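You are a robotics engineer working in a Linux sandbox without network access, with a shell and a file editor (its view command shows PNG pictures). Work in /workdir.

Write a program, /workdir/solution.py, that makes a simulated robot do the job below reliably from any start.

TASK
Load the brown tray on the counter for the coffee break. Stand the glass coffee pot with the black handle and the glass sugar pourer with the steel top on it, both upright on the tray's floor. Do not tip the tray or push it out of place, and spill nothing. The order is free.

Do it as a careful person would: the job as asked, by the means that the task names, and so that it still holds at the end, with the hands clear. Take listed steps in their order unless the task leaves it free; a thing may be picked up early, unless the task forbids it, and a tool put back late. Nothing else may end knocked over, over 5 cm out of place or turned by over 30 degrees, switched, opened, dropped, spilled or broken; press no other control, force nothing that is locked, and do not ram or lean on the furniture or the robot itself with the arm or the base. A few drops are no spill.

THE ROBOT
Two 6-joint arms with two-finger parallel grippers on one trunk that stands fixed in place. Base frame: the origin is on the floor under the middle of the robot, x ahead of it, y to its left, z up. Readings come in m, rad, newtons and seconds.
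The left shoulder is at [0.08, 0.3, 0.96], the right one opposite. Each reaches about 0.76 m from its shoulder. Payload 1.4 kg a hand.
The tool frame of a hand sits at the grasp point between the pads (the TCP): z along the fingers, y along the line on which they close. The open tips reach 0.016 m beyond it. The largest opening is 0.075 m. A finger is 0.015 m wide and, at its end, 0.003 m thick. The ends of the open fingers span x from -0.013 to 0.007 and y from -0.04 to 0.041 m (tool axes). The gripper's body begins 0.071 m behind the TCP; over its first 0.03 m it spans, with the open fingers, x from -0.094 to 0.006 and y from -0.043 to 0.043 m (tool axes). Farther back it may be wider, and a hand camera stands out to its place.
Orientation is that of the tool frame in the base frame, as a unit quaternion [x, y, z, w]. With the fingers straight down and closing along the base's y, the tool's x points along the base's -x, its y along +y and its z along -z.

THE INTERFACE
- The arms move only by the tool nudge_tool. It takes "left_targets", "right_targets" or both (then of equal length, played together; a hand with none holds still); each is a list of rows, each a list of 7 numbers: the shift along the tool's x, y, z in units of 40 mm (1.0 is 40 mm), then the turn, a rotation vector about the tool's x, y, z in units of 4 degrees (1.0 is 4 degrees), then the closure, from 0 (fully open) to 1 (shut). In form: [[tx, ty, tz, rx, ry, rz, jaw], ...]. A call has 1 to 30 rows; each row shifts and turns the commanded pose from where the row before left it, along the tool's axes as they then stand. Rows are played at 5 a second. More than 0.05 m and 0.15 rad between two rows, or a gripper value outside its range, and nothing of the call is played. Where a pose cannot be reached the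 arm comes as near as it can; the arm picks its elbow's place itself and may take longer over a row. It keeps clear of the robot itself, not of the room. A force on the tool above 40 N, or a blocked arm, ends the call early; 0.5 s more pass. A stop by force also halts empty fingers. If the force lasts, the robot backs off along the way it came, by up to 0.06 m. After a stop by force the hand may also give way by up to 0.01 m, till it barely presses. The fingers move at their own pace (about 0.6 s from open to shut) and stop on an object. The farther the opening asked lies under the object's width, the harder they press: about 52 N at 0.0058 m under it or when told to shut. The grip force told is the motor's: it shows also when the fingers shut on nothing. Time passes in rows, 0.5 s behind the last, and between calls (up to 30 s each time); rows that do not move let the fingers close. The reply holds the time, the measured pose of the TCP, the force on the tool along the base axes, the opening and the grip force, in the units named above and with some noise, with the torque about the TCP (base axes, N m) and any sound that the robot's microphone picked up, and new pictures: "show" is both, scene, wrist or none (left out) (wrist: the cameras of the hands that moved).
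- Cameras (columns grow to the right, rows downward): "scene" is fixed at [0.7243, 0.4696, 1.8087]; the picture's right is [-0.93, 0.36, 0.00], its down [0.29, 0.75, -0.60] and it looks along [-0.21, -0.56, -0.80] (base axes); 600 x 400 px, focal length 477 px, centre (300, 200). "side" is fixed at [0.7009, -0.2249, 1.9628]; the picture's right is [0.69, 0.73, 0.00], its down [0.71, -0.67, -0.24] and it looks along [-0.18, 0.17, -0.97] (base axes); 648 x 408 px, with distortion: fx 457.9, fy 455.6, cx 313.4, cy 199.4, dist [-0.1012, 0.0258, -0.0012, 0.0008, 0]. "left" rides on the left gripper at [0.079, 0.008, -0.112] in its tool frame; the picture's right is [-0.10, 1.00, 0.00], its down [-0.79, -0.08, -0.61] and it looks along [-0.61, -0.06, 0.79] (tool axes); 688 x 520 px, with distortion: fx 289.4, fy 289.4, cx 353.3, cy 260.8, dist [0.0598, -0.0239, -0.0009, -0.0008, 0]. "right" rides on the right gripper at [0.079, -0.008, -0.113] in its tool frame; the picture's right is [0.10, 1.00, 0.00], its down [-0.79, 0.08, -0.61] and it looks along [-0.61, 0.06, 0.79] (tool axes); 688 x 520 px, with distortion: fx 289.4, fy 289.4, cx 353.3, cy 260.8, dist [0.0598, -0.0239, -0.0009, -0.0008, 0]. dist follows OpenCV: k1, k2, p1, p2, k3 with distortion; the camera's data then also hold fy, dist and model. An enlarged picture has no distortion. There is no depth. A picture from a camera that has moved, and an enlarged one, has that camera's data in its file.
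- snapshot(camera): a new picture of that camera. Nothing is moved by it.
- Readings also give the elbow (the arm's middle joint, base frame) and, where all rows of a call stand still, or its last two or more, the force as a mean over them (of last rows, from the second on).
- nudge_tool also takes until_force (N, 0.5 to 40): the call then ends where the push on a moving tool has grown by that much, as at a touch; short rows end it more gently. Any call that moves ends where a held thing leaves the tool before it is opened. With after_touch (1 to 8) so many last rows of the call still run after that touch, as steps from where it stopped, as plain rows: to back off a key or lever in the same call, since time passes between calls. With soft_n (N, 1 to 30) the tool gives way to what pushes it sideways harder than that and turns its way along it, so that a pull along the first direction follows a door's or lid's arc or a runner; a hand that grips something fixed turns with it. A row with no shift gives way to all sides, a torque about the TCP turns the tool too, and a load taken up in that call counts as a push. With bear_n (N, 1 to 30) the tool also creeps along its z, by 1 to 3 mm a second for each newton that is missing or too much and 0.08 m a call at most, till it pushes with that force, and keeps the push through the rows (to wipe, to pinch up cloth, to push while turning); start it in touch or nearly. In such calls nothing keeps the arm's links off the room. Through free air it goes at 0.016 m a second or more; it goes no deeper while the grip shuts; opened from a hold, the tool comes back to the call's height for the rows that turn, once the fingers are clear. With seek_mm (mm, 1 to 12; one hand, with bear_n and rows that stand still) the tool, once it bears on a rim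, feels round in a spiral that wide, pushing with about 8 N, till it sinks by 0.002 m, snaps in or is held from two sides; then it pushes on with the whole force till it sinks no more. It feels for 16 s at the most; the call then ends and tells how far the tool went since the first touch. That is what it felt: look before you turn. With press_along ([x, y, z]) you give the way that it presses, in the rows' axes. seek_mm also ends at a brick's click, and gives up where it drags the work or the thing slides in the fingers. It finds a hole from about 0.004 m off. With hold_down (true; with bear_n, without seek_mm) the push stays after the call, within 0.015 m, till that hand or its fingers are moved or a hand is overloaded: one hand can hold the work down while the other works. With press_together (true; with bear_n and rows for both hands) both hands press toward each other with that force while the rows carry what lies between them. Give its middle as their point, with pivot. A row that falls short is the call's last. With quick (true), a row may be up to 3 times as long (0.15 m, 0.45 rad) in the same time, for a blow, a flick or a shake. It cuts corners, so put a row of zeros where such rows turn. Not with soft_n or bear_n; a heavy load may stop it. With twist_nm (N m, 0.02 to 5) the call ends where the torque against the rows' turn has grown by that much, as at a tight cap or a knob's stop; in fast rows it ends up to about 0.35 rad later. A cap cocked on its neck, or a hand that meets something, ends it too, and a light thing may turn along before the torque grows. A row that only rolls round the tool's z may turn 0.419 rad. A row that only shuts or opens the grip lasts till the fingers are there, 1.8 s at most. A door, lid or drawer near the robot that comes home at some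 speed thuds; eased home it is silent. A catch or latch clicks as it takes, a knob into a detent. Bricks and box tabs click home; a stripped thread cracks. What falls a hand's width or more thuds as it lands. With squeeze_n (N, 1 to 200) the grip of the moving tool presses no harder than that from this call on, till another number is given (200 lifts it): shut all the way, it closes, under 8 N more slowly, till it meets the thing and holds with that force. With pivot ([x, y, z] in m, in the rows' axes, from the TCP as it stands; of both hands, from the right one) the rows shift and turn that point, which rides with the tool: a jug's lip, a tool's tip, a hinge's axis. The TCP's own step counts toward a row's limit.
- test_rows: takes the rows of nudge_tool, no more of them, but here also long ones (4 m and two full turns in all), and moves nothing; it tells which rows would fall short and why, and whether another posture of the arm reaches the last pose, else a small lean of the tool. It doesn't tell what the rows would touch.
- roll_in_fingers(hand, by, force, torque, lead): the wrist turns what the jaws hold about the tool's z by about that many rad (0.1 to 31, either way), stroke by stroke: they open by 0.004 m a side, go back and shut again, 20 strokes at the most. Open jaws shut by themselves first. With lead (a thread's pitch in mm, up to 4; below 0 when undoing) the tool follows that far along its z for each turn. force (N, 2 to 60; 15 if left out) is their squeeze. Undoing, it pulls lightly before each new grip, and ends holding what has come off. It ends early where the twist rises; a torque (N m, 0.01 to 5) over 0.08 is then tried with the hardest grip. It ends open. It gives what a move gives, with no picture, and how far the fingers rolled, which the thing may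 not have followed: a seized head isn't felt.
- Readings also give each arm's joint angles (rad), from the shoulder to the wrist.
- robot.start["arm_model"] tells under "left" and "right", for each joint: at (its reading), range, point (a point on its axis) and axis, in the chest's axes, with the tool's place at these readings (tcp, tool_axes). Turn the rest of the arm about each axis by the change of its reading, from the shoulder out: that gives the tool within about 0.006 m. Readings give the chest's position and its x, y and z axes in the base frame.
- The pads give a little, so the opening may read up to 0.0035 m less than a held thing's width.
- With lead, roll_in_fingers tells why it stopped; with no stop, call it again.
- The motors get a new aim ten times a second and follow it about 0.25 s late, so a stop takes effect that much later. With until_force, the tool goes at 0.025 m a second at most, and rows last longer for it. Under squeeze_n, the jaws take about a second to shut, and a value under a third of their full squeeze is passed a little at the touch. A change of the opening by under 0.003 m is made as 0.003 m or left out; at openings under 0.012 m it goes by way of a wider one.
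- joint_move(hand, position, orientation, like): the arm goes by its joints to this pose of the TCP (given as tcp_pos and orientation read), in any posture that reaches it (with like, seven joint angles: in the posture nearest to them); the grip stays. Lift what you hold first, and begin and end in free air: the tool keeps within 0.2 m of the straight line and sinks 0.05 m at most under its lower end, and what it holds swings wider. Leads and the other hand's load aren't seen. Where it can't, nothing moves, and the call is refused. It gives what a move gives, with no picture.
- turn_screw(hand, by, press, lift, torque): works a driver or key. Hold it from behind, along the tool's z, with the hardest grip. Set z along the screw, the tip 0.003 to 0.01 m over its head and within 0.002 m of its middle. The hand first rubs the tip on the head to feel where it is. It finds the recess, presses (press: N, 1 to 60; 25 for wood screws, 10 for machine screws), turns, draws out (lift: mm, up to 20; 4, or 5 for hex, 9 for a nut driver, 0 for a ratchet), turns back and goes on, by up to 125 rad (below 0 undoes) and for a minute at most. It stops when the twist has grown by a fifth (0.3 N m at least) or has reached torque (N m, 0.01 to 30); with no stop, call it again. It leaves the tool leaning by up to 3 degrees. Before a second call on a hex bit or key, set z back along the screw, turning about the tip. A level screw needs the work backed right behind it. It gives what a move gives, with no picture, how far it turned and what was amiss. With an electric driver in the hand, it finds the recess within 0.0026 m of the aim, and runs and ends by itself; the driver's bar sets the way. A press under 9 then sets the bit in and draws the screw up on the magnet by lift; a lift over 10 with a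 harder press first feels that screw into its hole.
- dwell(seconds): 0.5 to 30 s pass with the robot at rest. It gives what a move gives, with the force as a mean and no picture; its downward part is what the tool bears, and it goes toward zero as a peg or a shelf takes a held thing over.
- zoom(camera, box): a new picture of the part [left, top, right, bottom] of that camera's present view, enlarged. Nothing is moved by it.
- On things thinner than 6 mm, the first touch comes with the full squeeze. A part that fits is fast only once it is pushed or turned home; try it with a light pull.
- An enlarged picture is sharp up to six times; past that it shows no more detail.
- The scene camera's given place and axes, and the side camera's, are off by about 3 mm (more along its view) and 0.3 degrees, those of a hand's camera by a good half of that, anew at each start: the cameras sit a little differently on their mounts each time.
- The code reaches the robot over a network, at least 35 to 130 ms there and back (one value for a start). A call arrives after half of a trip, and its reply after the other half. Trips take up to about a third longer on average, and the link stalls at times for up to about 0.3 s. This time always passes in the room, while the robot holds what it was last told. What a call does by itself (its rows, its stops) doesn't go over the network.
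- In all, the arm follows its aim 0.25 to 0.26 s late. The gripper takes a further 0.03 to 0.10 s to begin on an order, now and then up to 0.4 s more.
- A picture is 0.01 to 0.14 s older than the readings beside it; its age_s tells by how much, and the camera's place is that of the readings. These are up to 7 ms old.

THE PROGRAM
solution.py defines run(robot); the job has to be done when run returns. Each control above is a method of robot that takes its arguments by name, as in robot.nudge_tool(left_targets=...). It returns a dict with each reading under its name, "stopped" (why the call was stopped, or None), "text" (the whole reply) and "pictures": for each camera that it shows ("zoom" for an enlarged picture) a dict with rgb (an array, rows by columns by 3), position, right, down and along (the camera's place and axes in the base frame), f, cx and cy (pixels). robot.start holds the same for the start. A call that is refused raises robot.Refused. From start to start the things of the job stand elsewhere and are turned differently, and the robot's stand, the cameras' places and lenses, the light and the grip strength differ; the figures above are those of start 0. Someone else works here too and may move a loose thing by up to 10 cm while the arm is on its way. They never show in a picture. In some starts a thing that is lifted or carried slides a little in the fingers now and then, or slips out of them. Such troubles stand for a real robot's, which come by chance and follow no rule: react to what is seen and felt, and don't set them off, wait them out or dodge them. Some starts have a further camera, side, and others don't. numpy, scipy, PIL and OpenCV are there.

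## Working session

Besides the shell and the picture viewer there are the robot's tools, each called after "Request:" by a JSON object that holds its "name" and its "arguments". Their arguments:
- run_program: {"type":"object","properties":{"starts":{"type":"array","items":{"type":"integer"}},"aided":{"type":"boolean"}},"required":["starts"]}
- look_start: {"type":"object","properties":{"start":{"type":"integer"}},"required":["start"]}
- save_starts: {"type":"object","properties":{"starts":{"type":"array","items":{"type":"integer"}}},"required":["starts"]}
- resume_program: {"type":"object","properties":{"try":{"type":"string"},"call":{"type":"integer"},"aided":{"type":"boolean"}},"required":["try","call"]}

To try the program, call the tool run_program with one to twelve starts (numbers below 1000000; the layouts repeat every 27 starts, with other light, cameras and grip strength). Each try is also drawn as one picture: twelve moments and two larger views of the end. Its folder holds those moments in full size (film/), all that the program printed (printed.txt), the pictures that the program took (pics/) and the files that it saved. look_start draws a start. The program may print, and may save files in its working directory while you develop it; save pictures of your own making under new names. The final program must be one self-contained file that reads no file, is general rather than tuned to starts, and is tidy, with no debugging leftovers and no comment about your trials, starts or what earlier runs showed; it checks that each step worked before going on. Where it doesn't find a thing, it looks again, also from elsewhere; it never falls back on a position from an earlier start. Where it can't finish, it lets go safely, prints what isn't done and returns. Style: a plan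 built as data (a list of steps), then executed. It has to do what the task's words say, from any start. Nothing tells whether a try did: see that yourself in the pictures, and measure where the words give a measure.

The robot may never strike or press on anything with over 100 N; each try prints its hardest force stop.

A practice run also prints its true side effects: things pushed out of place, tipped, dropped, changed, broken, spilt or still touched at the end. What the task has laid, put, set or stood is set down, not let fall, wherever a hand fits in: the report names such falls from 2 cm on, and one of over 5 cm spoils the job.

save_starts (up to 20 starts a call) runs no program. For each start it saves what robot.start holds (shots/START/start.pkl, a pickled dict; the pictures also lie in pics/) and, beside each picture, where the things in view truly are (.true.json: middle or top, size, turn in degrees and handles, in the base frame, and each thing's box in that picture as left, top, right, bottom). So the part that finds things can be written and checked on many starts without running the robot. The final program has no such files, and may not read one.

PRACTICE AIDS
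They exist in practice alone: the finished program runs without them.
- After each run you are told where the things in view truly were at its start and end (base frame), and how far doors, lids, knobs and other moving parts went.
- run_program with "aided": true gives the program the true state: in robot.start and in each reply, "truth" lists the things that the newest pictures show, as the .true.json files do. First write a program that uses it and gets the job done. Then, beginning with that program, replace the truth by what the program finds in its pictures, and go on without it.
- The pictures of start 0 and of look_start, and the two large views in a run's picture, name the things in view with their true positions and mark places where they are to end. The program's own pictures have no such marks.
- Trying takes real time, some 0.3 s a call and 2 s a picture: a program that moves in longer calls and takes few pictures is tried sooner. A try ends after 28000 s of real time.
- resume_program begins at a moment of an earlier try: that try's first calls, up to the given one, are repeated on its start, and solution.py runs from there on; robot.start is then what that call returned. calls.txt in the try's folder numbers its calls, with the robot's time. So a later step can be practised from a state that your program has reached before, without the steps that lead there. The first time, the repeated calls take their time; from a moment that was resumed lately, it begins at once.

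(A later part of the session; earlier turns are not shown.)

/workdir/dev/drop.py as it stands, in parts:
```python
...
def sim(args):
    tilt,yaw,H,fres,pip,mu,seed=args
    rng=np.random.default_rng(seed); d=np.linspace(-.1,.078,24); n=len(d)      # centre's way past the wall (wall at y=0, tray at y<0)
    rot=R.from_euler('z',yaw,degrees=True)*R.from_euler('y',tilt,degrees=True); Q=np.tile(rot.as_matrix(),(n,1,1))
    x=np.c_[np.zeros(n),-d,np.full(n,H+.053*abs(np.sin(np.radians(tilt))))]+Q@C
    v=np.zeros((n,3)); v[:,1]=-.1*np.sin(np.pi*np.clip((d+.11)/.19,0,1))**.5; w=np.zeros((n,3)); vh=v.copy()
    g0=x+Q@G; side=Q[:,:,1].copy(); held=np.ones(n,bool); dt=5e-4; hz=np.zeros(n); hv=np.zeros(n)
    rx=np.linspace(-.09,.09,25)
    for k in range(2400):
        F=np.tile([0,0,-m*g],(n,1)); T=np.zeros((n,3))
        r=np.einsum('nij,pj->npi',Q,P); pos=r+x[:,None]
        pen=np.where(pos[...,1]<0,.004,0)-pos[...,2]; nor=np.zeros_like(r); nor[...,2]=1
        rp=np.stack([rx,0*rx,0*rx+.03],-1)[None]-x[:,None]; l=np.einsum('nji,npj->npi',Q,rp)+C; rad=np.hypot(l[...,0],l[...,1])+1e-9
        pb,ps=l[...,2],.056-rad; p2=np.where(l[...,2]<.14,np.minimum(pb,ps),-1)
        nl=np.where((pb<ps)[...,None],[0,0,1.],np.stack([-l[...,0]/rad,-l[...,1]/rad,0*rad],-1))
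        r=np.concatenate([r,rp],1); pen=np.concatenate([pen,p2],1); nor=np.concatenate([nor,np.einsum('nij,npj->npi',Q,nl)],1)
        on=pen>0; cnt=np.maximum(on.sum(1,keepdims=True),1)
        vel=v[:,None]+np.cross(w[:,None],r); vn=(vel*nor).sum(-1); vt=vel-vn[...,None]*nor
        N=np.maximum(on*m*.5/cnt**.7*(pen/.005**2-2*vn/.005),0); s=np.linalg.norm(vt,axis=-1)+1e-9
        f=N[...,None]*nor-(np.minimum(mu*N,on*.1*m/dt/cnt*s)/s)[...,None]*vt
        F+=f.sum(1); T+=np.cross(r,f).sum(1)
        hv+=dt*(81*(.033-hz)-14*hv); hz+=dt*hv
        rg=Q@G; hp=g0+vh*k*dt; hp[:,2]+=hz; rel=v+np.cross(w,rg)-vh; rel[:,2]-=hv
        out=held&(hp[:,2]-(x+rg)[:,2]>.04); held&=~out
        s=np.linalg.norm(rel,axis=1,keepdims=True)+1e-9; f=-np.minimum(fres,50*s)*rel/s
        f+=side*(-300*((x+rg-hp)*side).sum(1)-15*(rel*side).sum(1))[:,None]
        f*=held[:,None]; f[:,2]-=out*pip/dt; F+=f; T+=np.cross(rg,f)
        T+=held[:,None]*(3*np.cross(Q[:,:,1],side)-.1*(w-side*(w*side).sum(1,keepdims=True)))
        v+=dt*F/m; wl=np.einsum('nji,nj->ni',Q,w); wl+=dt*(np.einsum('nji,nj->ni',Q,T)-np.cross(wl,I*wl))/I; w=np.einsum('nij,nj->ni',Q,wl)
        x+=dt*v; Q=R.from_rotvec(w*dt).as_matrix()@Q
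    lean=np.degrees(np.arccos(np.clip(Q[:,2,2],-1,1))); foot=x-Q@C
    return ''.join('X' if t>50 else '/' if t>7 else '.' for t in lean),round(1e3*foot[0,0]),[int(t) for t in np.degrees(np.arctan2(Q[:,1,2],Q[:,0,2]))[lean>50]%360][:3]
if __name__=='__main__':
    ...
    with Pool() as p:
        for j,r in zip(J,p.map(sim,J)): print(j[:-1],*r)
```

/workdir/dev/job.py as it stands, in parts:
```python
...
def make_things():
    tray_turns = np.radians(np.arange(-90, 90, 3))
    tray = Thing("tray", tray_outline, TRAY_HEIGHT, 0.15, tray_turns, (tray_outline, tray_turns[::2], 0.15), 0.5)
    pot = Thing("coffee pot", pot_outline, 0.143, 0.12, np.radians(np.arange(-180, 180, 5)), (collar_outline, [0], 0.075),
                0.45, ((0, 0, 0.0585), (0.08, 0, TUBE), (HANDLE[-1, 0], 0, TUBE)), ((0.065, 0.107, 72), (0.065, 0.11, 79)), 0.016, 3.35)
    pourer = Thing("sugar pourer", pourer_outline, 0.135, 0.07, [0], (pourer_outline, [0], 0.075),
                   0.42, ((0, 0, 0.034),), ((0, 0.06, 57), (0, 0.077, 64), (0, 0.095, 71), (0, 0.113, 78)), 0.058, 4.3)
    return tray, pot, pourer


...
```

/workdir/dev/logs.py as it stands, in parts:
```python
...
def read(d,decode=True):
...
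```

```bash
cd /workdir/dev; export OMP_NUM_THREADS=1; python3 drop.py "[(t,y,H,f,0,.8,0) for f in(.6,1.0,1.5) for t,y,H in((0,165,.037),(0,165,.040),(0,165,.043),(0,150,.04),(0,150,.047),(0,140,.04),(0,140,.047),(0,180,.047))]"; grep -h "grip (0.065" ../runs/03[13]*/diag.txt | awk '{print $NF}' | sort -n | tr '\n' ' '
```

```text
(0, 165, 0.037, 0.6, 0, 0.8) ......//XXXXXXXXXXX..... -7 [260, 262, 262]
(0, 165, 0.04, 0.6, 0, 0.8) ......XXXXXXXXXXXX/..... -7 [104, 95, 96]
(0, 165, 0.043, 0.6, 0, 0.8) ......XXXXXXXXXXXXX/.... -8 [102, 101, 94]
(0, 150, 0.04, 0.6, 0, 0.8) ......X/XXXXXXXXXXX..... -7 [104, 259, 257]
(0, 150, 0.047, 0.6, 0, 0.8) ......XXXXXXXXXXXXXX.... -8 [105, 102, 97]
(0, 140, 0.04, 0.6, 0, 0.8) ......XX//////.//....... -6 [94, 93]
(0, 140, 0.047, 0.6, 0, 0.8) ......XXXXXXXXXX/XX..... -7 [94, 96, 89]
(0, 180, 0.047, 0.6, 0, 0.8) ......XXXXXXXXXXXX//.... -10 [116, 107, 101]
(0, 165, 0.037, 1.0, 0, 0.8) ......//XXXXXXXXXX/..... -13 [260, 262, 261]
(0, 165, 0.04, 1.0, 0, 0.8) ......XXXXXXXXXXXX/..... -14 [94, 94, 97]
(0, 165, 0.043, 1.0, 0, 0.8) ......XXXXXXXXXXXX/..... -15 [98, 99, 93]
(0, 150, 0.04, 1.0, 0, 0.8) ......//XXXXXXXXX.//.... -12 [257, 257, 255]
(0, 150, 0.047, 1.0, 0, 0.8) ......XXXXXXXXXXXXXX.... -16 [95, 99, 97]
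(0, 140, 0.04, 1.0, 0, 0.8) ......///////////////... -11 []
(0, 140, 0.047, 1.0, 0, 0.8) ......XXXXXXXXXX/////... -14 [91, 89, 90]
(0, 180, 0.047, 1.0, 0, 0.8) ......XXXXXXXXXXXX//.... -17 [94, 104, 103]
(0, 165, 0.037, 1.5, 0, 0.8) ......////XX///......... -20 [239, 237]
(0, 165, 0.04, 1.5, 0, 0.8) ......///XXXXXX/........ -22 [243, 255, 261]
(0, 165, 0.043, 1.5, 0, 0.8) ......///XXXXXXXX....... -24 [257, 264, 267]
(0, 150, 0.04, 1.5, 0, 0.8) ......///////////////... -20 []
(0, 150, 0.047, 1.5, 0, 0.8) ......///XXXX////////... -25 [255, 230, 243]
(0, 140, 0.04, 1.5, 0, 0.8) ......///////////////... -18 []
(0, 140, 0.047, 1.5, 0, 0.8) ......///////////////... -22 []
(0, 180, 0.047, 1.5, 0, 0.8) .....///XXXXXXXXXX/..... -27 [269, 97, 262]
142 148 150 150 152 153 154 154 156 156 156 159 159 160 160 160 165 166 166 166 167 167 168 170 170 171 173 
```

```bash
cd /workdir/dev; export OMP_NUM_THREADS=1; python3 - <<'E'
s=open('drop.py').read()
s=s.replace("T+=held[:,None]*(3*np.cross","T+=(held&(hp[:,2]-(x+rg)[:,2]<.016+room))[:,None]*(3*np.cross").replace("[:,2]>.04)","[:,2]>.043+room)").replace("mu,seed=args","mu,room=args; seed=0").replace("print(j[:-1]","print(j")
s=s.replace("'/' if t>7","str(int(t/10)) if t>7").replace("range(2400)","range(3600)")
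open('drop.py','w').write(s)
E
python3 drop.py "[(t,y,H,f,0,.8,r) for f in(.8,1.5) for t,y,H,r in((0,165,.047,0),(0,165,.04,0),(0,150,.047,0),(0,140,.047,0),(0,130,.047,0),(0,120,.047,0),(0,165,.047,.02),(0,165,.047,.04),(0,145,.047,.02))]"
```

```text
(0, 165, 0.047, 0.8, 0, 0.8, 0) ......XXXXXXXXX111X2.... -13 [163, 139, 134]
(0, 165, 0.04, 0.8, 0, 0.8, 0) ......XXXXXXXXXXXXX..... -11 [166, 149, 143]
(0, 150, 0.047, 0.8, 0, 0.8, 0) ......XXXXXX4422121..... -12 [137, 123, 119]
(0, 140, 0.047, 0.8, 0, 0.8, 0) ......XXXXX4331.1111.... -11 [113, 107, 110]
(0, 130, 0.047, 0.8, 0, 0.8, 0) ......XXXX34432222221... -9 [97, 95, 92]
(0, 120, 0.047, 0.8, 0, 0.8, 0) ......XXXX4X443333221... -7 [85, 80, 81]
(0, 165, 0.047, 0.8, 0, 0.8, 0.02) ......XXXXXX32222....... -13 [181, 212, 243]
(0, 165, 0.047, 0.8, 0, 0.8, 0.04) ........................ -22 []
(0, 145, 0.047, 0.8, 0, 0.8, 0.02) ......XXXXXX3200........ -11 [162, 155, 119]
(0, 165, 0.047, 1.5, 0, 0.8, 0) ......XXXXXXXXXXXXX..... -26 [311, 254, 264]
(0, 165, 0.04, 1.5, 0, 0.8, 0) ......XXXXXXXXXXX22..... -22 [342, 257, 270]
(0, 150, 0.047, 1.5, 0, 0.8, 0) ......XXXXXX411X4X121... -24 [289, 277, 271]
(0, 140, 0.047, 1.5, 0, 0.8, 0) ......XXXXXXX32XXX111... -22 [293, 272, 316]
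(0, 130, 0.047, 1.5, 0, 0.8, 0) ......2XXXXXXX32222222.. -19 [248, 237, 225]
(0, 120, 0.047, 1.5, 0, 0.8, 0) .....443XXXXXXX3433322.. -16 [258, 242, 227]
(0, 165, 0.047, 1.5, 0, 0.8, 0.02) ......2XXXXXXXXX10...... -23 [211, 264, 269]
(0, 165, 0.047, 1.5, 0, 0.8, 0.04) ...234110.........00.... -16 []
(0, 145, 0.047, 1.5, 0, 0.8, 0.02) .001122222X1X22222211... -20 [114, 125]
```

```bash
cd /workdir/dev; grep -h "grip (0," ../runs/035_start10/diag.txt ../runs/035_start{7,31,64}/diag.txt | cut -c1-30 | uniq -c; grep -h "grip (0," ../runs/03[13]*/diag.txt | cut -c1-24 | sort | uniq -c; cat t5.py; python3 - <<'E'
def sub(f,a,b):
    s=open(f).read(); assert s.count(a)==1,(f,a,s.count(a)); open(f,'w').write(s.replace(a,b))
sub('job.py','((0, 0.06, 57), (0, 0.077, 64), (0, 0.095, 71), (0, 0.113, 78))','((0, 0.072, 62), (0, 0.084, 67), (0, 0.098, 72), (0, 0.113, 78))')
E
```

```text
      1    grip (0, 0.06, 57) spot [ 5
      3    grip (0, 0.06, 57) spot [56
      4    grip (0, 0.06, 57) spot [ 5
     22    grip (0, 0.06, 57) sp
      1    grip (0, 0.077, 64) s
      1    grip (0, 0.113, 78) s
import sys,glob,time,pickle,json
exec(''.join(open('/workdir/dev/'+f).read() for f in ('vision.py','arm.py','job.py')))
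sys.path.insert(0,'/workdir/dev'); from mont import mont
def true_pose(o):
    y=np.radians(o['yaw']); c=np.array(o['centre'])
    if o['name']=='glass carafe': c=c-.03*radial(np.array(y))
    return standing(c[0],c[1],o['foot_top_z'][0],y)
class R: pass
ims=[]
for s in range(27):
    r=R(); r.start=pickle.load(open(f'/workdir/shots/{s}/start.pkl','rb')); T={}
    for f in glob.glob(f'/workdir/shots/{s}/pics/*.true.json'):
        j=json.load(open(f)); j=j if isinstance(j,list) else j.get('things',j.get('truth'))
        for o in j: T[o['name']]=o
    job=Job(r); pot,pourer=job.things; pot.arm,pourer.arm=job.arms
    for t,n in ((job.tray,'fruit tray'),(pot,'glass carafe'),(pourer,'sugar pourer')): t.pose=true_pose(T[n])
    im=np.full((200,330,3),255,np.uint8); P=lambda p:(int(165-(p[1]-job.tray.pose.at[1])*500),int(80-(p[0]-job.tray.pose.at[0])*500))
    cv2.polylines(im,[np.array([P(job.tray.pose.place([a*.106,b*.096,0])) for a,b in ((1,1),(1,-1),(-1,-1),(-1,1))])],True,(0,60,120),1,16)
    t0=time.time(); txt=''
    for t,c in ((pot,(0,0,0)),(pourer,(200,0,0))):
        job.choose(t); t.spot=job.upright(t,*t.spot)
        for p in (t.pose,t.spot):
            for a,_,rad in t.discs: cv2.circle(im,P(p.place([a,0,0])),int(rad*500),c,1,16)
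        for a,b,rad in HAND_DISCS: cv2.circle(im,P(t.spot.place([a+t.grip[0],b,0])),int(rad*500),(200,200,200),1,16)
        tool=t.tool_at(t.spot.moved(UP*.047)); a=t.arm.aim_at(t.arm.solve(tool,t.arm.angles),np.array([0,-1,-1,-1,0,0]),t.weight,(tool.inverse()@t.spot.moved(UP*.047)).place(UP*.07))
        txt+=' | %s wall %.0f head %.0f spare %.0f'%(t.grip[1:],1e3*wall_gaps(job.tray.pose,t.spot.at[:2],t.radius).min(),np.degrees(wrapped(t.spot.yaw+np.pi)),1e3*t.arm.spare_reach(a.at,a.axes))
        t.pose=t.spot; t.loaded=True
    print(s,txt,'gap %.0f'%(1e3*(np.linalg.norm(pot.pose.at-pourer.pose.at)-.0925)),'%.1fs'%(time.time()-t0))
    cv2.putText(im,str(s),(5,15),0,.5,(0,0,255)); ims.append(im)
mont(ims,6,'/workdir/view/plan.png')
```

```bash
cd /workdir/dev; ls; cat build.sh; wc -l vision.py arm.py job.py
```

```text
aimat.py
arm.py
arm_old.py
base.py
blk.py
blk2.py
blk3.py
blk4.py
blk5.py
blk6.py
build.sh
calib.py
calib2.py
cam.py
camerr.py
dg.sh
draw.py
drawhold.py
drop.py
exp1.py
exp_block.py
exp_block2.py
exp_block3.py
exp_block4.py
exp_common.py
exp_cycle.py
exp_resume.py
exp_rim.py
exp_scan.py
exp_scan2.py
exp_scan3.py
find.py
fr2.pkl
fr2.py
fr3.py
fr4.py
fr5.py
fric.py
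grip.py
holdtest.py
job.py
kin.py
logs.py
mock.py
mont.py
pz.py
rec.py
rect.py
show.py
sl.py
sum.py
t1.py
t2.py
t3.py
t4.py
t5.py
t6.py
top.py
trailer.py
traytest.py
traytest2.py
traytest3.py
traytest4.py
traytest5.py
v2
v3
v4
v5
vision.py
vision_old.py
#!/bin/bash
cd /workdir/dev
if [ "$1" = final ]; then cat vision.py arm.py job.py > ../solution.py; else cat vision.py arm.py job.py rec.py trailer.py $2 > ../solution.py; fi
python3 -m py_compile ../solution.py && rm -rf ../__pycache__
  425 vision.py
  192 arm.py
  520 job.py
 1137 total
```

```bash
cd /workdir/dev; cat vision.py
```

```text
import itertools
from collections import namedtuple
from contextlib import suppress
from dataclasses import dataclass

import cv2
import numpy as np
from scipy.spatial.distance import cdist
from scipy.spatial.transform import Rotation

# ---------------------------------------------------------------- geometry

UP = np.array([0.0, 0.0, 1.0])


def turn(vector):
    return Rotation.from_rotvec(vector).as_matrix()


def turn_of(matrix):
    return Rotation.from_matrix(matrix).as_rotvec()


def unit(v):
    return v / (np.linalg.norm(v, axis=-1, keepdims=True) + 1e-12)


def radial(angle):
    return np.stack([np.cos(angle), np.sin(angle), np.zeros_like(angle)], -1)


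class Pose:
    """A rigid frame: its origin and its axes (as columns)."""

    def __init__(self, at, axes):
        self.at, self.axes = np.array(at, float), np.array(axes, float)

    def __matmul__(self, other):
        return Pose(self.place(other.at), self.axes @ other.axes)

    def inverse(self):
        return Pose(-self.at @ self.axes, self.axes.T)

    def place(self, points):
        return np.asarray(points) @ self.axes.T + self.at

    def moved(self, shift, twist=(0, 0, 0)):
        return Pose(self.at + shift, turn(twist) @ self.axes)

    def swung(self, twist, pivot):
        return Pose(pivot + turn(twist) @ (self.at - pivot), turn(twist) @ self.axes)

    def offset(self, other):
        """The shift and twist that lead from `other` to this frame."""
        return np.r_[self.at - other.at, turn_of(self.axes @ other.axes.T)]

    @property
    def yaw(self):
        return np.arctan2(self.axes[1, 0], self.axes[0, 0])

    @property
    def lean(self):
        return np.arccos(np.clip(self.axes[2, 2], -1, 1))


def standing(x, y, z, yaw=0.0):
    return Pose([x, y, z], turn(UP * yaw))


def extent(offset, lever):
    """The size of a shift and twist, the twist taken at the end of `lever`."""
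    return max(np.linalg.norm(offset[:3]), lever * np.linalg.norm(offset[3:]))


# ---------------------------------------------------------------- shapes
# A shape has its origin in the middle of its foot. Its outline, as seen from `eye`, is an array
# of edge samples: point, tangent, way into the thing, and the change of colour along that way.

ANY = np.zeros(3)
DARK = -np.ones(3) / 3
PALE = np.ones(3) / 3
BROWN = np.array([1.3, -2.1, 0.55])      # blind to the yellow of wood


def edges(points, tangents, inward, contrast):
    return np.stack(np.broadcast_arrays(points, tangents, inward, contrast), 1)


def ring(radius, height, count, eye, contrast=ANY, inward=None):
    """Samples of a level circle, and which of them face the eye."""
    out = radial((np.arange(count) + 0.5) * 2 * np.pi / count)
    points = out * radius + UP * height
    facing = ((eye - points) * out).sum(1) > 0
    return edges(points, np.cross(UP, out), -out if inward is None else inward, contrast), facing


def flanks(low, high, count, eye, contrast=ANY):
    """The two silhouette lines of a cone between two (radius, height) pairs."""
    slope = (high[0] - low[0]) / (high[1] - low[1])
    cosine = (low[0] + slope * (eye[2] - low[1])) / max(np.hypot(*eye[:2]), 1e-6)
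    if abs(cosine) > 0.95:
        return np.zeros((0, 4, 3))
    out = radial(np.arctan2(eye[1], eye[0]) + np.repeat([1, -1], count) * np.arccos(cosine))
    share = np.tile((np.arange(count) + 0.5) / count, 2)[:, None]
    profile = np.array(low) + share * np.subtract(high, low)
    return edges(out * profile[:, :1] + UP * profile[:, 1:], out * slope + UP, -out, contrast)


COLLAR_LOW, COLLAR_WAIST, COLLAR_TOP, COLLAR_WALL = (0.0507, 0.1148), (0.0478, 0.126), (0.0511, 0.143), 0.0027
TUBE = 0.0084
HANDLE = np.array([[0.052, 0, 0.1338], [0.080, 0, 0.1338], [0.088, 0, 0.1314], [0.095, 0, 0.1268],
                   [0.100, 0, 0.119], [0.1018, 0, 0.110], [0.1078, 0, 0.0315]])


def spine(line, count):
    run = np.r_[0, np.cumsum(np.linalg.norm(np.diff(line, axis=0), axis=1))]
    at = np.linspace(0, run[-1], count + 1)
    knots = np.stack([np.interp(at, run, column) for column in line.T], 1)
    return (knots[1:] + knots[:-1]) / 2, unit(np.diff(knots, axis=0))


def collar_outline(eye):
    parts = [flanks(COLLAR_LOW, COLLAR_WAIST, 3, eye, DARK), flanks(COLLAR_WAIST, COLLAR_TOP, 3, eye, DARK)]
    for (radius, height), way in ((COLLAR_TOP, -1), (COLLAR_LOW, 1)):
        samples, facing = ring(radius, height, 48, eye, DARK)
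        inner = facing == ((eye[2] - height) * way < 0)
        samples[inner, 0] += COLLAR_WALL * samples[inner, 2]
        samples[inner, 2] *= -1
        samples[:, 2] = 0.1 * samples[:, 2] + way * UP
        parts.append(samples[~behind_collar(samples[:, 0], eye, 0.01)])
    return np.concatenate(parts)


def behind_collar(points, eye, beyond):
    """Whether the sight line through each point meets the collar farther than `beyond` from it."""
    ray = unit(eye - points)
    a, b = (ray[:, :2] ** 2).sum(1) + 1e-9, (points[:, :2] * ray[:, :2]).sum(1)
    root = b * b - a * ((points[:, :2] ** 2).sum(1) - COLLAR_WAIST[0] ** 2)
    run = (-b[:, None] + np.sqrt(np.abs(root))[:, None] * [-1, 1]) / a[:, None]
    height = points[:, 2:] + run * ray[:, 2:]
    inside = (height > COLLAR_LOW[1] - 0.001) & (height < COLLAR_TOP[1] + 0.001) & (np.abs(run) > beyond)
    return (root > 0) & inside.any(1)


def pot_outline(eye):
    middle, along = spine(HANDLE, 28)
    ray = unit(eye - middle)
    side = unit(np.cross(along, ray))
    parts = []
    for step in range(8):
        out = side * np.cos(step * np.pi / 4) + np.cross(ray, side) * np.sin(step * np.pi / 4)
        parts.append(edges(middle + TUBE * out, np.cross(ray, out), -out, DARK)[:None if step % 4 == 0 else 16])
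    tip, facing = ring(TUBE, 0.0, 12, eye - HANDLE[-1], DARK, UP)
    tip[:, 0] += HANDLE[-1]
    handle = np.concatenate(parts + [tip[facing == (eye[2] > HANDLE[-1, 2])]])
    samples = np.concatenate([collar_outline(eye), handle[~behind_collar(handle[:, 0], eye, 0.0)]])
    gaps = np.linalg.norm(np.cross(middle[:-2] - samples[:, :1], unit(eye - samples[:, :1])), axis=2)
    return samples[gaps.min(1) > 0.96 * TUBE]


GLASS_FOOT, GLASS_LOW, GLASS_HIGH = (0.032, 0.0), (0.0341, 0.004), (0.0295, 0.09)
SUGAR_LOW, SUGAR_SEAM, SUGAR_TOP = (0.0299, 0.0044), (0.028, 0.073), (0.0277, 0.0857)
CAP_LOW, CAP_HIGH, CAP_TOP, CAP_HOLE = (0.0268, 0.1148), (0.0271, 0.125), (0.0132, 0.135), (0.0029, 0.135)


def near_half(circle, count, eye, contrast=ANY, inward=None):
    samples, facing = ring(*circle, count, eye, contrast, inward)
    return samples[facing]


def pourer_outline(eye):
    parts = [flanks(SUGAR_LOW, SUGAR_TOP, 14, eye), flanks(CAP_LOW, CAP_HIGH, 3, eye),
             near_half(SUGAR_LOW, 44, eye, PALE, UP), near_half(SUGAR_TOP, 36, eye), near_half(CAP_LOW, 32, eye)]
    if eye[2] > 0.3:
        parts += [flanks(GLASS_LOW, GLASS_HIGH, 8, eye), ring(*CAP_HIGH, 36, eye)[0],
                  ring(*CAP_TOP, 16, eye)[0], ring(*CAP_HOLE, 8, eye, DARK)[0]]
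    else:
        parts += [near_half(CAP_HIGH, 32, eye), near_half(GLASS_FOOT, 28, eye, DARK, UP)]
        parts += [near_half((SUGAR_SEAM[0], SUGAR_SEAM[1] - 0.0007 * way), 24, eye, DARK, way * UP) for way in (1, -1)]
    return np.concatenate(parts)


TRAY_HALF, TRAY_HEIGHT, TRAY_WALL, TRAY_FLOOR = np.array([0.11, 0.10]), 0.03, 0.004, 0.004


def tray_outline(eye):
    parts = []
    for index, out in enumerate(radial(np.arange(4) * np.pi / 2)):
        along = np.cross(UP, out)
        half, length = TRAY_HALF[index % 2], TRAY_HALF[1 - index % 2] - 0.012
        line = out * half + np.linspace(-length, length, 22)[:, None] * along
        if eye @ out > half:
            parts.append(edges(line, along, UP - out, BROWN))
        else:
            parts.append(edges(line + UP * TRAY_HEIGHT, along, -UP - out, BROWN))
    return np.concatenate(parts)


# ---------------------------------------------------------------- pictures

class View:
    """A picture with its camera, ready for matching edges."""

    def __init__(self, picture, blur=1.0):
        self.camera = Pose(picture["position"], np.array([picture[k] for k in ("right", "down", "along")]).T)
        self.focal = np.array([picture["f"], picture.get("fy", picture["f"])])
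        self.centre = np.array([picture["cx"], picture["cy"]]) - 0.5
        self.dist = np.array(picture.get("dist", np.zeros(5)))
        self.rgb = np.asarray(picture["rgb"])
        self.size = np.array(self.rgb.shape[1::-1])
        self.hidden = np.zeros(self.rgb.shape[:2], np.uint8)
        shade = cv2.GaussianBlur(np.log(self.rgb.astype(np.float32) + 20), (0, 0), blur)
        self.slopes = [cv2.Sobel(shade, cv2.CV_32F, *order) * blur / 8 for order in ((1, 0), (0, 1))]
        self.maps = {}

    def project(self, points):
        local = (points - self.camera.at) @ self.camera.axes
        x, y = np.moveaxis(local[..., :2] / np.maximum(local[..., 2:], 0.01), -1, 0)
        k1, k2, p1, p2, k3 = self.dist
        r = np.minimum(x * x + y * y, 2.5)
        scale = 1 + r * (k1 + r * (k2 + r * k3))
        bent = [x * scale + 2 * p1 * x * y + p2 * (r + 2 * x * x), y * scale + p1 * (r + 2 * y * y) + 2 * p2 * x * y]
        return np.stack(bent, -1) * self.focal + self.centre

    def ray(self, pixel):
        matrix = np.array([[self.focal[0], 0, self.centre[0]], [0, self.focal[1], self.centre[1]], [0, 0, 1]])
        flat = cv2.undistortPoints(np.reshape(pixel, (1, 1, 2)).astype(float), matrix, self.dist).ravel()
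        return unit(self.camera.axes @ np.r_[flat, 1])

    def hide(self, points):
        hull = cv2.convexHull(np.clip(self.project(points), -20000, 20000).astype(np.int32))
        cv2.fillConvexPoly(self.hidden, hull, 1)

    def shows(self, pixels):
        inside = ((pixels > 2) & (pixels < self.size - 3)).all(-1)
        column, row = np.moveaxis(np.clip(pixels, 0, self.size - 1).astype(int), -1, 0)
        return inside & (self.hidden[row, column] == 0)

    def trace(self, outline, pose):
        """The outline's samples, their pixels and their inward normals in the picture."""
        samples = outline(pose.inverse().place(self.camera.at))
        pixels = self.project(pose.place(samples[:, 0]))
        along, inward = (self.project(pose.place(samples[:, 0] + 1e-4 * samples[:, k])) - pixels for k in (1, 2))
        normals = unit(along[:, ::-1] * [1, -1])
        return samples, pixels, normals * np.where((normals * inward).sum(1) < 0, -1, 1)[:, None]


def edge_strength(slopes, normals, contrast):
    """How steeply the colour changes along the normals as it should, and how much that is like an edge."""
    across = slopes[0] * normals[..., :1] + slopes[1] * normals[..., 1:]
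    along = slopes[1] * normals[..., :1] - slopes[0] * normals[..., 1:]
    known = np.abs(contrast).sum(-1) > 0
    wanted = np.where(known, np.maximum((across * contrast).sum(-1), 0), np.sqrt((across ** 2).mean(-1)))
    stray = np.where(known, (along * contrast).sum(-1) ** 2, (along ** 2).mean(-1))
    return wanted, wanted ** 2 / (wanted ** 2 + 6 * stray + 0.02 ** 2)


WAYS = 24


def likeness_maps(view, contrast):
    """For each direction of the normal, how much each pixel is like such an edge, above its surroundings."""
    key = tuple(contrast)
    if key not in view.maps:
        maps = []
        for normal in radial(np.arange(WAYS) * 2 * np.pi / WAYS)[:, :2].astype(np.float32):
            like = edge_strength(view.slopes, normal, contrast.astype(np.float32))[1]
            maps.append((like - 0.7 * cv2.blur(like, (15, 15))) * (view.hidden == 0))
        view.maps[key] = np.pad(np.array(maps, np.float32), ((0, 0), (1, 1), (1, 1)))
    return view.maps[key]


def slide(view, contrasts, pixels, normals, reach, stride):
    """Slides edge samples over the picture; gives the best score and the shift in pixels."""
    ways = np.round(np.arctan2(normals[:, 1], normals[:, 0]) * WAYS / (2 * np.pi)).astype(int) % WAYS
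    shifts = np.arange(-reach, reach + 1, stride)
    columns, rows = (np.clip(np.round(pixels[:, k, None]).astype(int) + shifts + 1, 0, view.size[k] + 1) for k in (0, 1))
    score = np.zeros((len(shifts), len(shifts)))
    for contrast in np.unique(contrasts, axis=0):
        pick = (contrasts == contrast).all(1)
        score += likeness_maps(view, contrast)[ways[pick, None, None], rows[pick, :, None], columns[pick, None, :]].sum(0)
    row, column = np.unravel_index(score.argmax(), score.shape)
    return score[row, column] / len(pixels), np.array([shifts[column], shifts[row]])


def middle_of(view, outline, pose):
    return pose.place(outline(pose.inverse().place(view.camera.at))[:, 0].mean(0))


def slid(view, outline, pose, reach, level, stride=2):
    """The best score and pose near `pose`: at the same height if `level`, else at the same distance."""
    samples, pixels, normals = view.trace(outline, pose)
    middle = pose.place(samples[:, 0].mean(0))
    distance = np.linalg.norm(middle - view.camera.at)
    score, shift = slide(view, samples[:, 3], pixels, normals, int(reach * view.focal[0] / distance) + 1, stride)
    ray = view.ray(view.project(middle) + shift)
    if level:
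        return score, pose.moved(view.camera.at - middle + ray * (middle[2] - view.camera.at[2]) / min(ray[2], -0.05))
    return score, pose.swung(np.cross(unit(middle - view.camera.at), ray), view.camera.at)


def nearest_edges(view, outline, pose, reach):
    """For each visible sample: its point, normal, the pixel of the best edge near it and how good that is."""
    samples, pixels, normals = view.trace(outline, pose)
    seen = view.shows(pixels) & view.shows(pixels - 3 * normals)
    samples, pixels, normals = samples[seen], pixels[seen], normals[seen]
    if not seen.any():
        return samples[:, 0], normals, pixels, np.zeros(0)
    steps = np.arange(-reach - 0.5, reach + 0.75, 0.5)
    grid = (pixels[:, None] + steps[:, None] * normals[:, None]).astype(np.float32)
    slopes = [cv2.remap(slope, grid[..., 0], grid[..., 1], cv2.INTER_CUBIC) for slope in view.slopes]
    steep, like = edge_strength(slopes, normals[:, None], samples[:, None, 3])
    peaks = (steep[:, 1:-1] >= steep[:, :-2]) & (steep[:, 1:-1] > steep[:, 2:])
    merit = peaks * like[:, 1:-1] * steep[:, 1:-1] ** 0.25 * np.exp(-(steps[1:-1] / reach) ** 2)
    index, best = np.arange(len(pixels)), merit.argmax(1) + 1
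    before, peak, after = (steep[index, best + k] for k in (-1, 0, 1))
    fine = np.clip(0.25 * (after - before) / np.maximum(2 * peak - before - after, 1e-9), -0.25, 0.25)
    found = pixels + (steps[best] + fine)[:, None] * normals
    return samples[:, 0], normals, found, like[index, best] * (merit.max(1) > 0)


Fit = namedtuple("Fit", "pose quality")


def refine(view, outline, pose, prior, leeway, reaches=(5, 4, 3, 2, 2)):
    """Fits the pose to the edges. `leeway` is how far each shift and twist may stray from `prior`."""
    leeway = np.asarray(leeway, float)
    for reach in reaches:
        points, normals, found, like = nearest_edges(view, outline, pose, reach)
        if len(points) < 12:
            return Fit(pose, 0.0)

        def misses(step):
            return ((view.project(pose.moved(step[:3], step[3:]).place(points)) - found) * normals).sum(1)

        for _ in range(3):
            miss = misses(np.zeros(6))
            slope = np.stack([(misses(step) - miss) / 1e-5 for step in 1e-5 * np.eye(6)], 1)
            weight = like / (1 + (miss / (0.35 * reach)) ** 2) ** 2 / 2.0
            stiffness = slope.T @ (weight[:, None] * slope) + np.diag(leeway ** -2.0)
            step = -np.linalg.solve(stiffness, slope.T @ (weight * miss) + pose.offset(prior) / leeway ** 2)
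            pose = pose.moved(step[:3], step[3:])
    return Fit(pose, (like * np.exp(-(miss / 1.5) ** 2)).mean())


def hide_gripper(view, tool, opening):
    for side in (1, -1):
        tip = [[x, side * (opening / 2 + y), 0.018] for x in (-0.015, 0.002) for y in (-0.002, 0.005)]
        root = [[x, side * (opening / 2 + y), -0.062] for x in (-0.09, 0.008) for y in (-0.003, 0.033)]
        view.hide(tool.place(tip + root))
    view.hide(tool.place([[x, y, z] for x in (-0.09, 0.008) for y in (-0.07, 0.07) for z in (-0.06, -0.1)]))


def hide_walls(view, tray, behind):
    """Hides those of the tray's walls that stand between the camera and the point `behind`."""
    corners = np.array([[1, 1], [1, -1], [-1, -1], [-1, 1]]) * TRAY_HALF
    ends = tray.inverse().place([view.camera.at, behind])[:, :2]
    for first, second in zip(corners, np.roll(corners, 1, axis=0)):
        out = (first + second) / 2
        if np.prod(ends @ out - out @ out) < 0:
            wall = tray.place([[*xy, z] for xy in np.linspace(first, second, 12) for z in (0, TRAY_HEIGHT + 0.004)])
            ahead = unit(wall - view.camera.at) @ view.camera.axes[:, 2] > 0.5
            if ahead.any():
                view.hide(wall[ahead])


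def best_of(fits):
    return max(fits, key=lambda fit: fit.quality)


def around(view, guess, spans):
    """Poses near `guess`, by all of the rolls, pitches, yaws and ranges in `spans`."""
    middle = guess.place(UP * 0.07)
    ahead = unit(middle - view.camera.at)
    across = unit(np.cross(UP, ahead))
    return [guess.swung(np.radians(roll * ahead + pitch * across + yaw * UP), middle).moved(ahead * farther)
            for roll, pitch, yaw, farther in itertools.product(*spans)]


def match_close(view, outline, guesses, reach):
    """Fits a thing in a hand camera's picture, within `reach` of one of the guesses."""
    starts = sorted((slid(view, outline, guess, reach, False) for guess in guesses), key=lambda start: -start[0])
    leeway = [0.03, 0.03, 0.03, 0.08, 0.08, 0.1]
    return best_of(refine(view, outline, pose, pose, leeway, (6, 5, 4, 3, 2, 2)) for _, pose in starts[:6])


def match_standing(view, outline, guesses, reach):
    """Fits a thing that stands like one of the guesses, in a picture taken from afar. In doubt it is the first."""
    guess = guesses[0]
    shifted, *turned = (slid(view, outline, pose, reach, True) for pose in guesses)
    starts = [guess] + [pose for _, pose in (shifted, *sorted(turned, key=lambda start: -start[0])[:3])]
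    leeway = [0.02] * 3 + [0.02 + 0.2 * guess.lean] * 2 + [0.1]
    reaches = (9, 7) * bool(guess.lean > LEANING) + (5, 4, 3, 2, 2)
    fits = [refine(view, outline, start, start, leeway, reaches) for start in starts]
    pose, quality = next(fit for fit in fits if fit.quality > best_of(fits).quality - 0.03)
    ray = middle_of(view, outline, pose) - view.camera.at
    in_view = view.shows(view.trace(outline, pose)[1]).mean()
    return Fit(pose.moved(ray * (guess.at[2] - pose.at[2]) / ray[2]), quality * min(1.0, 2 * in_view))


def merged(fits, eyes, guess, leeway):
    """The pose within `leeway` of `guess` that best suits the fits, each seen from its own eye."""
    stiffness, pull = np.diag(np.power(leeway, -2.0)), np.zeros(3)
    for fit, eye in zip(fits, eyes):
        ray = unit(fit.pose.at + 0.1 * UP - eye)
        across = (np.eye(3) - np.outer(ray, ray)) * (fit.quality / 0.0012) ** 2
        stiffness, pull = stiffness + across, pull + across @ (fit.pose.at - guess.at)
    twist = np.mean([fit.pose.offset(fits[0].pose)[3:] for fit in fits], axis=0)
    return Pose(guess.at + np.linalg.solve(stiffness, pull), turn(twist) @ fits[0].pose.axes)


COUNTER = 0.91
WORK_AREA = ((0.53, 0.83), (-0.55, 0.45))


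def sweep(view, outline, turns, tile):
    """The likeliest places of a thing on the counter, best first."""
    grid = (np.arange(low + tile / 2, high + tile / 2, tile) for low, high in WORK_AREA)
    found = [slid(view, outline, standing(x, y, COUNTER, yaw), 0.7 * tile, True, 1)
             for x, y, yaw in itertools.product(*grid, turns)]
    places = []
    for _, pose in sorted(found, key=lambda item: -item[0]):
        if all(np.linalg.norm(pose.at - other.at) > 0.03 for other in places):
            places.append(pose)
    return places
```

```bash
cd /workdir/dev; cat arm.py
```

```text
# ---------------------------------------------------------------- arms

STIFFNESS = np.array([80.0, 80.0, 80.0, 10.0, 10.0, 10.0])        # of the joints, N m / rad
FRICTION = np.radians([0.18, 0.0, 0.0, 0.0, 0.25, 0.24])          # how far a turning joint trails
LEVER_FRICTION = np.radians([0.0, 1.8, 1.65, 4.8, 0.0, 0.0])      # and more, for each metre that the hand stands out
LOAD_FRICTION = 0.12                                              # and more, as a share of what a load bends it by
FLEX = 0.0009                                                     # what the links give unseen, m / N
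DROOP = 0.03                                                      # and for each metre that the hand stands out
FERRY_ROWS = (2, 5, 13, 7, 3)                                     # take the weight, up, across, down, hand it over
HAND_CENTRE = np.array([0.0, 0.0, -0.11])
WRIST = np.array([[-0.044, 0, -0.11], [-0.08, 0, -0.17], [-0.044, 0, -0.24]])
BALL = 0.05 * unit(np.array(list(itertools.product((-1, 0, 1), repeat=3))))


class Setback(Exception):
    """A step did not turn out as planned."""


def tool_axes(heading, tilt):
    """Fingers pointing along `heading`, raised by `tilt` degrees from straight down, closing level."""
    return turn(np.multiply.outer(heading, UP)) @ turn([0, -np.radians(tilt), 0]) @ np.diag([-1.0, 1.0, -1.0])


class Arm:
    """One arm. `aim` is its command, `read` what its motors tell; `skew` leads from there to where the tool truly is."""

    def __init__(self, robot, side):
        self.robot, self.side = robot, side
        model = robot.start["arm_model"][side]
        chest = Pose(robot.start["chest position"], np.transpose(robot.start["chest axes"]))
        self.used = np.linalg.norm(model["axis"], axis=1) > 0.5
        self.rest, self.limits, points, axes = (np.array(model[k])[self.used] for k in ("at", "range", "point", "axis"))
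        self.points, self.joint_axes = chest.place(points), unit(axes @ chest.axes.T)
        self.rest_tool = chest @ Pose(model["tcp"], np.transpose(model["tool_axes"]))
        self.skew, self.jaw = standing(0, 0, 0), 0.0
        self.aim, self.bias = None, np.zeros(6)
        self.take(robot.start)

    def take(self, reply):
        value = {key[len(self.side) + 1:]: item for key, item in reply.items() if key.startswith(self.side + "_")}
        self.read = Pose(value["tcp_pos"], Rotation.from_quat(value["orientation"]).as_matrix())
        self.angles = self.solve(self.read, np.array(value["joint angles"])[self.used])
        self.opening, self.elbow = value["width"], np.array(value["elbow"])

    def droop(self, tool):
        return DROOP * (np.linalg.norm((tool.at - self.points[0])[:2]) - 0.4) * UP

    @property
    def pose(self):
        return (self.read @ self.skew).moved(-self.droop(self.read))

    @pose.setter
    def pose(self, seen):
        self.skew = self.read.inverse() @ seen.moved(self.droop(self.read))

    def forward(self, angles):
        """The tool's pose and the Jacobian at these angles."""
        frame, places, axes = standing(0, 0, 0), [], []
        for point, axis, spin in zip(self.points, self.joint_axes, turn(self.joint_axes * (angles - self.rest)[:, None])):
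            places.append(frame.place(point))
            axes.append(frame.axes @ axis)
            frame = frame @ Pose(point - spin @ point, spin)
        tool = frame @ self.rest_tool
        return tool, np.vstack([np.cross(axes, tool.at - places).T, np.transpose(axes)])

    def solve(self, goal, angles):
        """The joint angles, near `angles`, that bring the tool closest to `goal`."""
        weights = np.repeat([1.0, 0.2], 3)
        for _ in range(40):
            tool, jacobian = self.forward(angles)
            miss, jacobian = goal.offset(tool) * weights, jacobian * weights[:, None]
            if np.linalg.norm(miss) < 2e-5:
                break
            step = jacobian.T @ np.linalg.solve(jacobian @ jacobian.T + 1e-4 * np.eye(6), miss)
            angles = np.clip(angles + step * min(1, 0.4 / np.abs(step).max()), *self.limits.T)
        return angles

    def spare_reach(self, at, axes):
        """How much farther the elbow could stretch, for one or many poses of the tool."""
        base, shoulder, elbow, wrist, swivel, flange = self.points
        along = self.rest_tool.axes[:, 2]
        swivel = flange + along * ((swivel - flange) @ along)
        centre = at + axes @ self.rest_tool.inverse().place(swivel)
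        out = unit((centre - base) * [1, 1, 0])
        link = unit(out * (axes[..., 2] * out).sum(-1, keepdims=True) + UP * axes[..., 2])
        root = base * [1, 1, 0] + out * np.linalg.norm((shoulder - base)[:2]) + UP * shoulder
        span = np.linalg.norm(centre - link * np.linalg.norm(swivel - wrist) - root, axis=-1)
        return np.linalg.norm(elbow - shoulder) + np.linalg.norm(wrist - elbow) - span

    def levers(self, angles, point):
        """The lever that a weight at this point of the tool has on each joint."""
        tool, jacobian = self.forward(angles)
        return jacobian.T @ np.r_[UP, np.cross(tool.axes @ point, UP)]

    def aim_at(self, angles, turning=0.0, weight=0.0, centre=HAND_CENTRE):
        """The command that holds these angles against a weight, and against friction where joints are `turning`."""
        sag = weight * self.levers(angles, centre) / STIFFNESS
        friction = FRICTION + LEVER_FRICTION * np.abs(self.levers(angles, HAND_CENTRE)) + LOAD_FRICTION * np.abs(sag)
        return self.forward(angles + sag + self.bias + friction * np.tanh(turning / 0.003))[0]

    def line(self, angles, goal, *load):
        """The commands that lead straight from `angles` to the true pose `goal`, and the angles there."""
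        start, path = self.forward(angles)[0], [angles]
        way = (goal.moved(self.droop(goal)) @ self.skew.inverse()).offset(start)
        for share in np.linspace(0, 1, 2 + int(extent(way, 0.35) / 0.03))[1:]:
            path.append(self.solve(start.moved(share * way[:3], share * way[3:]), path[-1]))
        return [self.aim_at(angles, turning, *load) for angles, turning in zip(path, np.gradient(path, axis=0))], path[-1]

    def anchor(self):
        """Sets the command to where the tool is, if it is not known: at the start, and after a stop."""
        if self.aim is None:
            self.aim, like = self.read, np.zeros(len(self.used))
            like[self.used] = self.angles
            with suppress(self.robot.Refused):
                self.take(self.robot.joint_move(hand=self.side, position=self.aim.at.tolist(), like=like.tolist(),
                                                orientation=Rotation.from_matrix(self.aim.axes).as_quat().tolist()))

    def rows_through(self, aims, pace, most):
        """Rows that lead the command through `aims`, easing in and out: by `pace` each, if `most` rows allow it."""
        knots = [self.aim, *aims]
        legs = [b.offset(a) for a, b in zip(knots, knots[1:])]
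        run = np.r_[0, np.cumsum([extent(leg, 0.35) + 1e-6 for leg in legs])]
        count, rows = min(int(1.5 * run[-1] / pace) + 1, most), []
        for at in run[-1] * (1 - np.cos(np.linspace(0, np.pi, count + 1)[1:])) / 2:
            index = min(np.searchsorted(run, at), len(legs)) - 1
            step = legs[index] * (at - run[index]) / (run[index + 1] - run[index])
            aim = knots[index].moved(step[:3], step[3:])
            local = self.aim.inverse() @ aim
            rows.append([*(local.at / 0.04).tolist(), *(np.degrees(turn_of(local.axes)) / 4).tolist(), self.jaw])
            self.aim = aim
        return rows

    def pause(self, count):
        return [[0.0] * 6 + [self.jaw]] * count

    def play(self, rows):
        aim, self.aim = self.aim, None
        reply = self.robot.nudge_tool(**{self.side + "_targets": rows})
        self.take(reply)
        if reply["stopped"]:
            raise Setback(reply["stopped"])
        self.aim = aim

    def move(self, goal, pace):
        """Goes straight to `goal` with an empty hand, and learns from what the joints fell short by."""
        self.anchor()
        aims, angles = self.line(self.angles, goal)
        self.play(self.rows_through(aims, pace, 27) + self.pause(2) + self.rows_through([self.aim_at(angles)], pace, 1))
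        if np.abs(angles - self.angles).max() < 0.025:
            self.bias = np.clip(self.bias + 0.4 * (angles - self.angles), -0.008, 0.008)

    def ferry(self, goals, weight, centre):
        """Takes up a weight, carries it through three `goals` and hands it over to what lies beneath the last.

        This is one call, because a loaded arm that rests in the air lies so far under its command
        that it counts as blocked. If the hand is held up at the end, it stops pressing.
        """
        self.anchor()
        legs, angles = [[self.aim_at(self.angles, 0.0, weight, centre)]], self.angles
        for goal in goals:
            aims, angles = self.line(angles, goal.moved(FLEX * weight * UP), weight, centre)
            legs.append(aims)
        legs.append([self.aim_at(self.line(angles, goals[-1].moved(-0.002 * UP))[1])])
        self.play([row for aims, most in zip(legs, FERRY_ROWS) for row in self.rows_through(aims, 0.004, most)])
        if extent(self.aim.offset(self.read), 0.35) > 0.02:
            self.move(self.pose, 0.015)

    def reach(self, goal, pace, within):
        for _ in range(3):
            self.move(goal, pace)
            if extent(goal.offset(self.pose), 0.15) < within:
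                return

    def grip(self, jaw):
        self.anchor()
        self.jaw = jaw
        self.play(self.pause(3))

    def view(self):
        view = View(self.robot.snapshot(camera=self.side)["pictures"][self.side], 1.2)
        hide_gripper(view, self.read, self.opening)
        view.camera = self.pose @ self.read.inverse() @ view.camera
        return view

    def hide_in(self, view):
        """Masks the hand and forearm in a fixed camera's picture."""
        hide_gripper(view, self.pose, self.opening)
        wrist = self.pose.place(WRIST)
        for centres in (wrist, np.array([wrist[-1], self.elbow])):
            view.hide((centres[:, None] + BALL).reshape(-1, 3))
```

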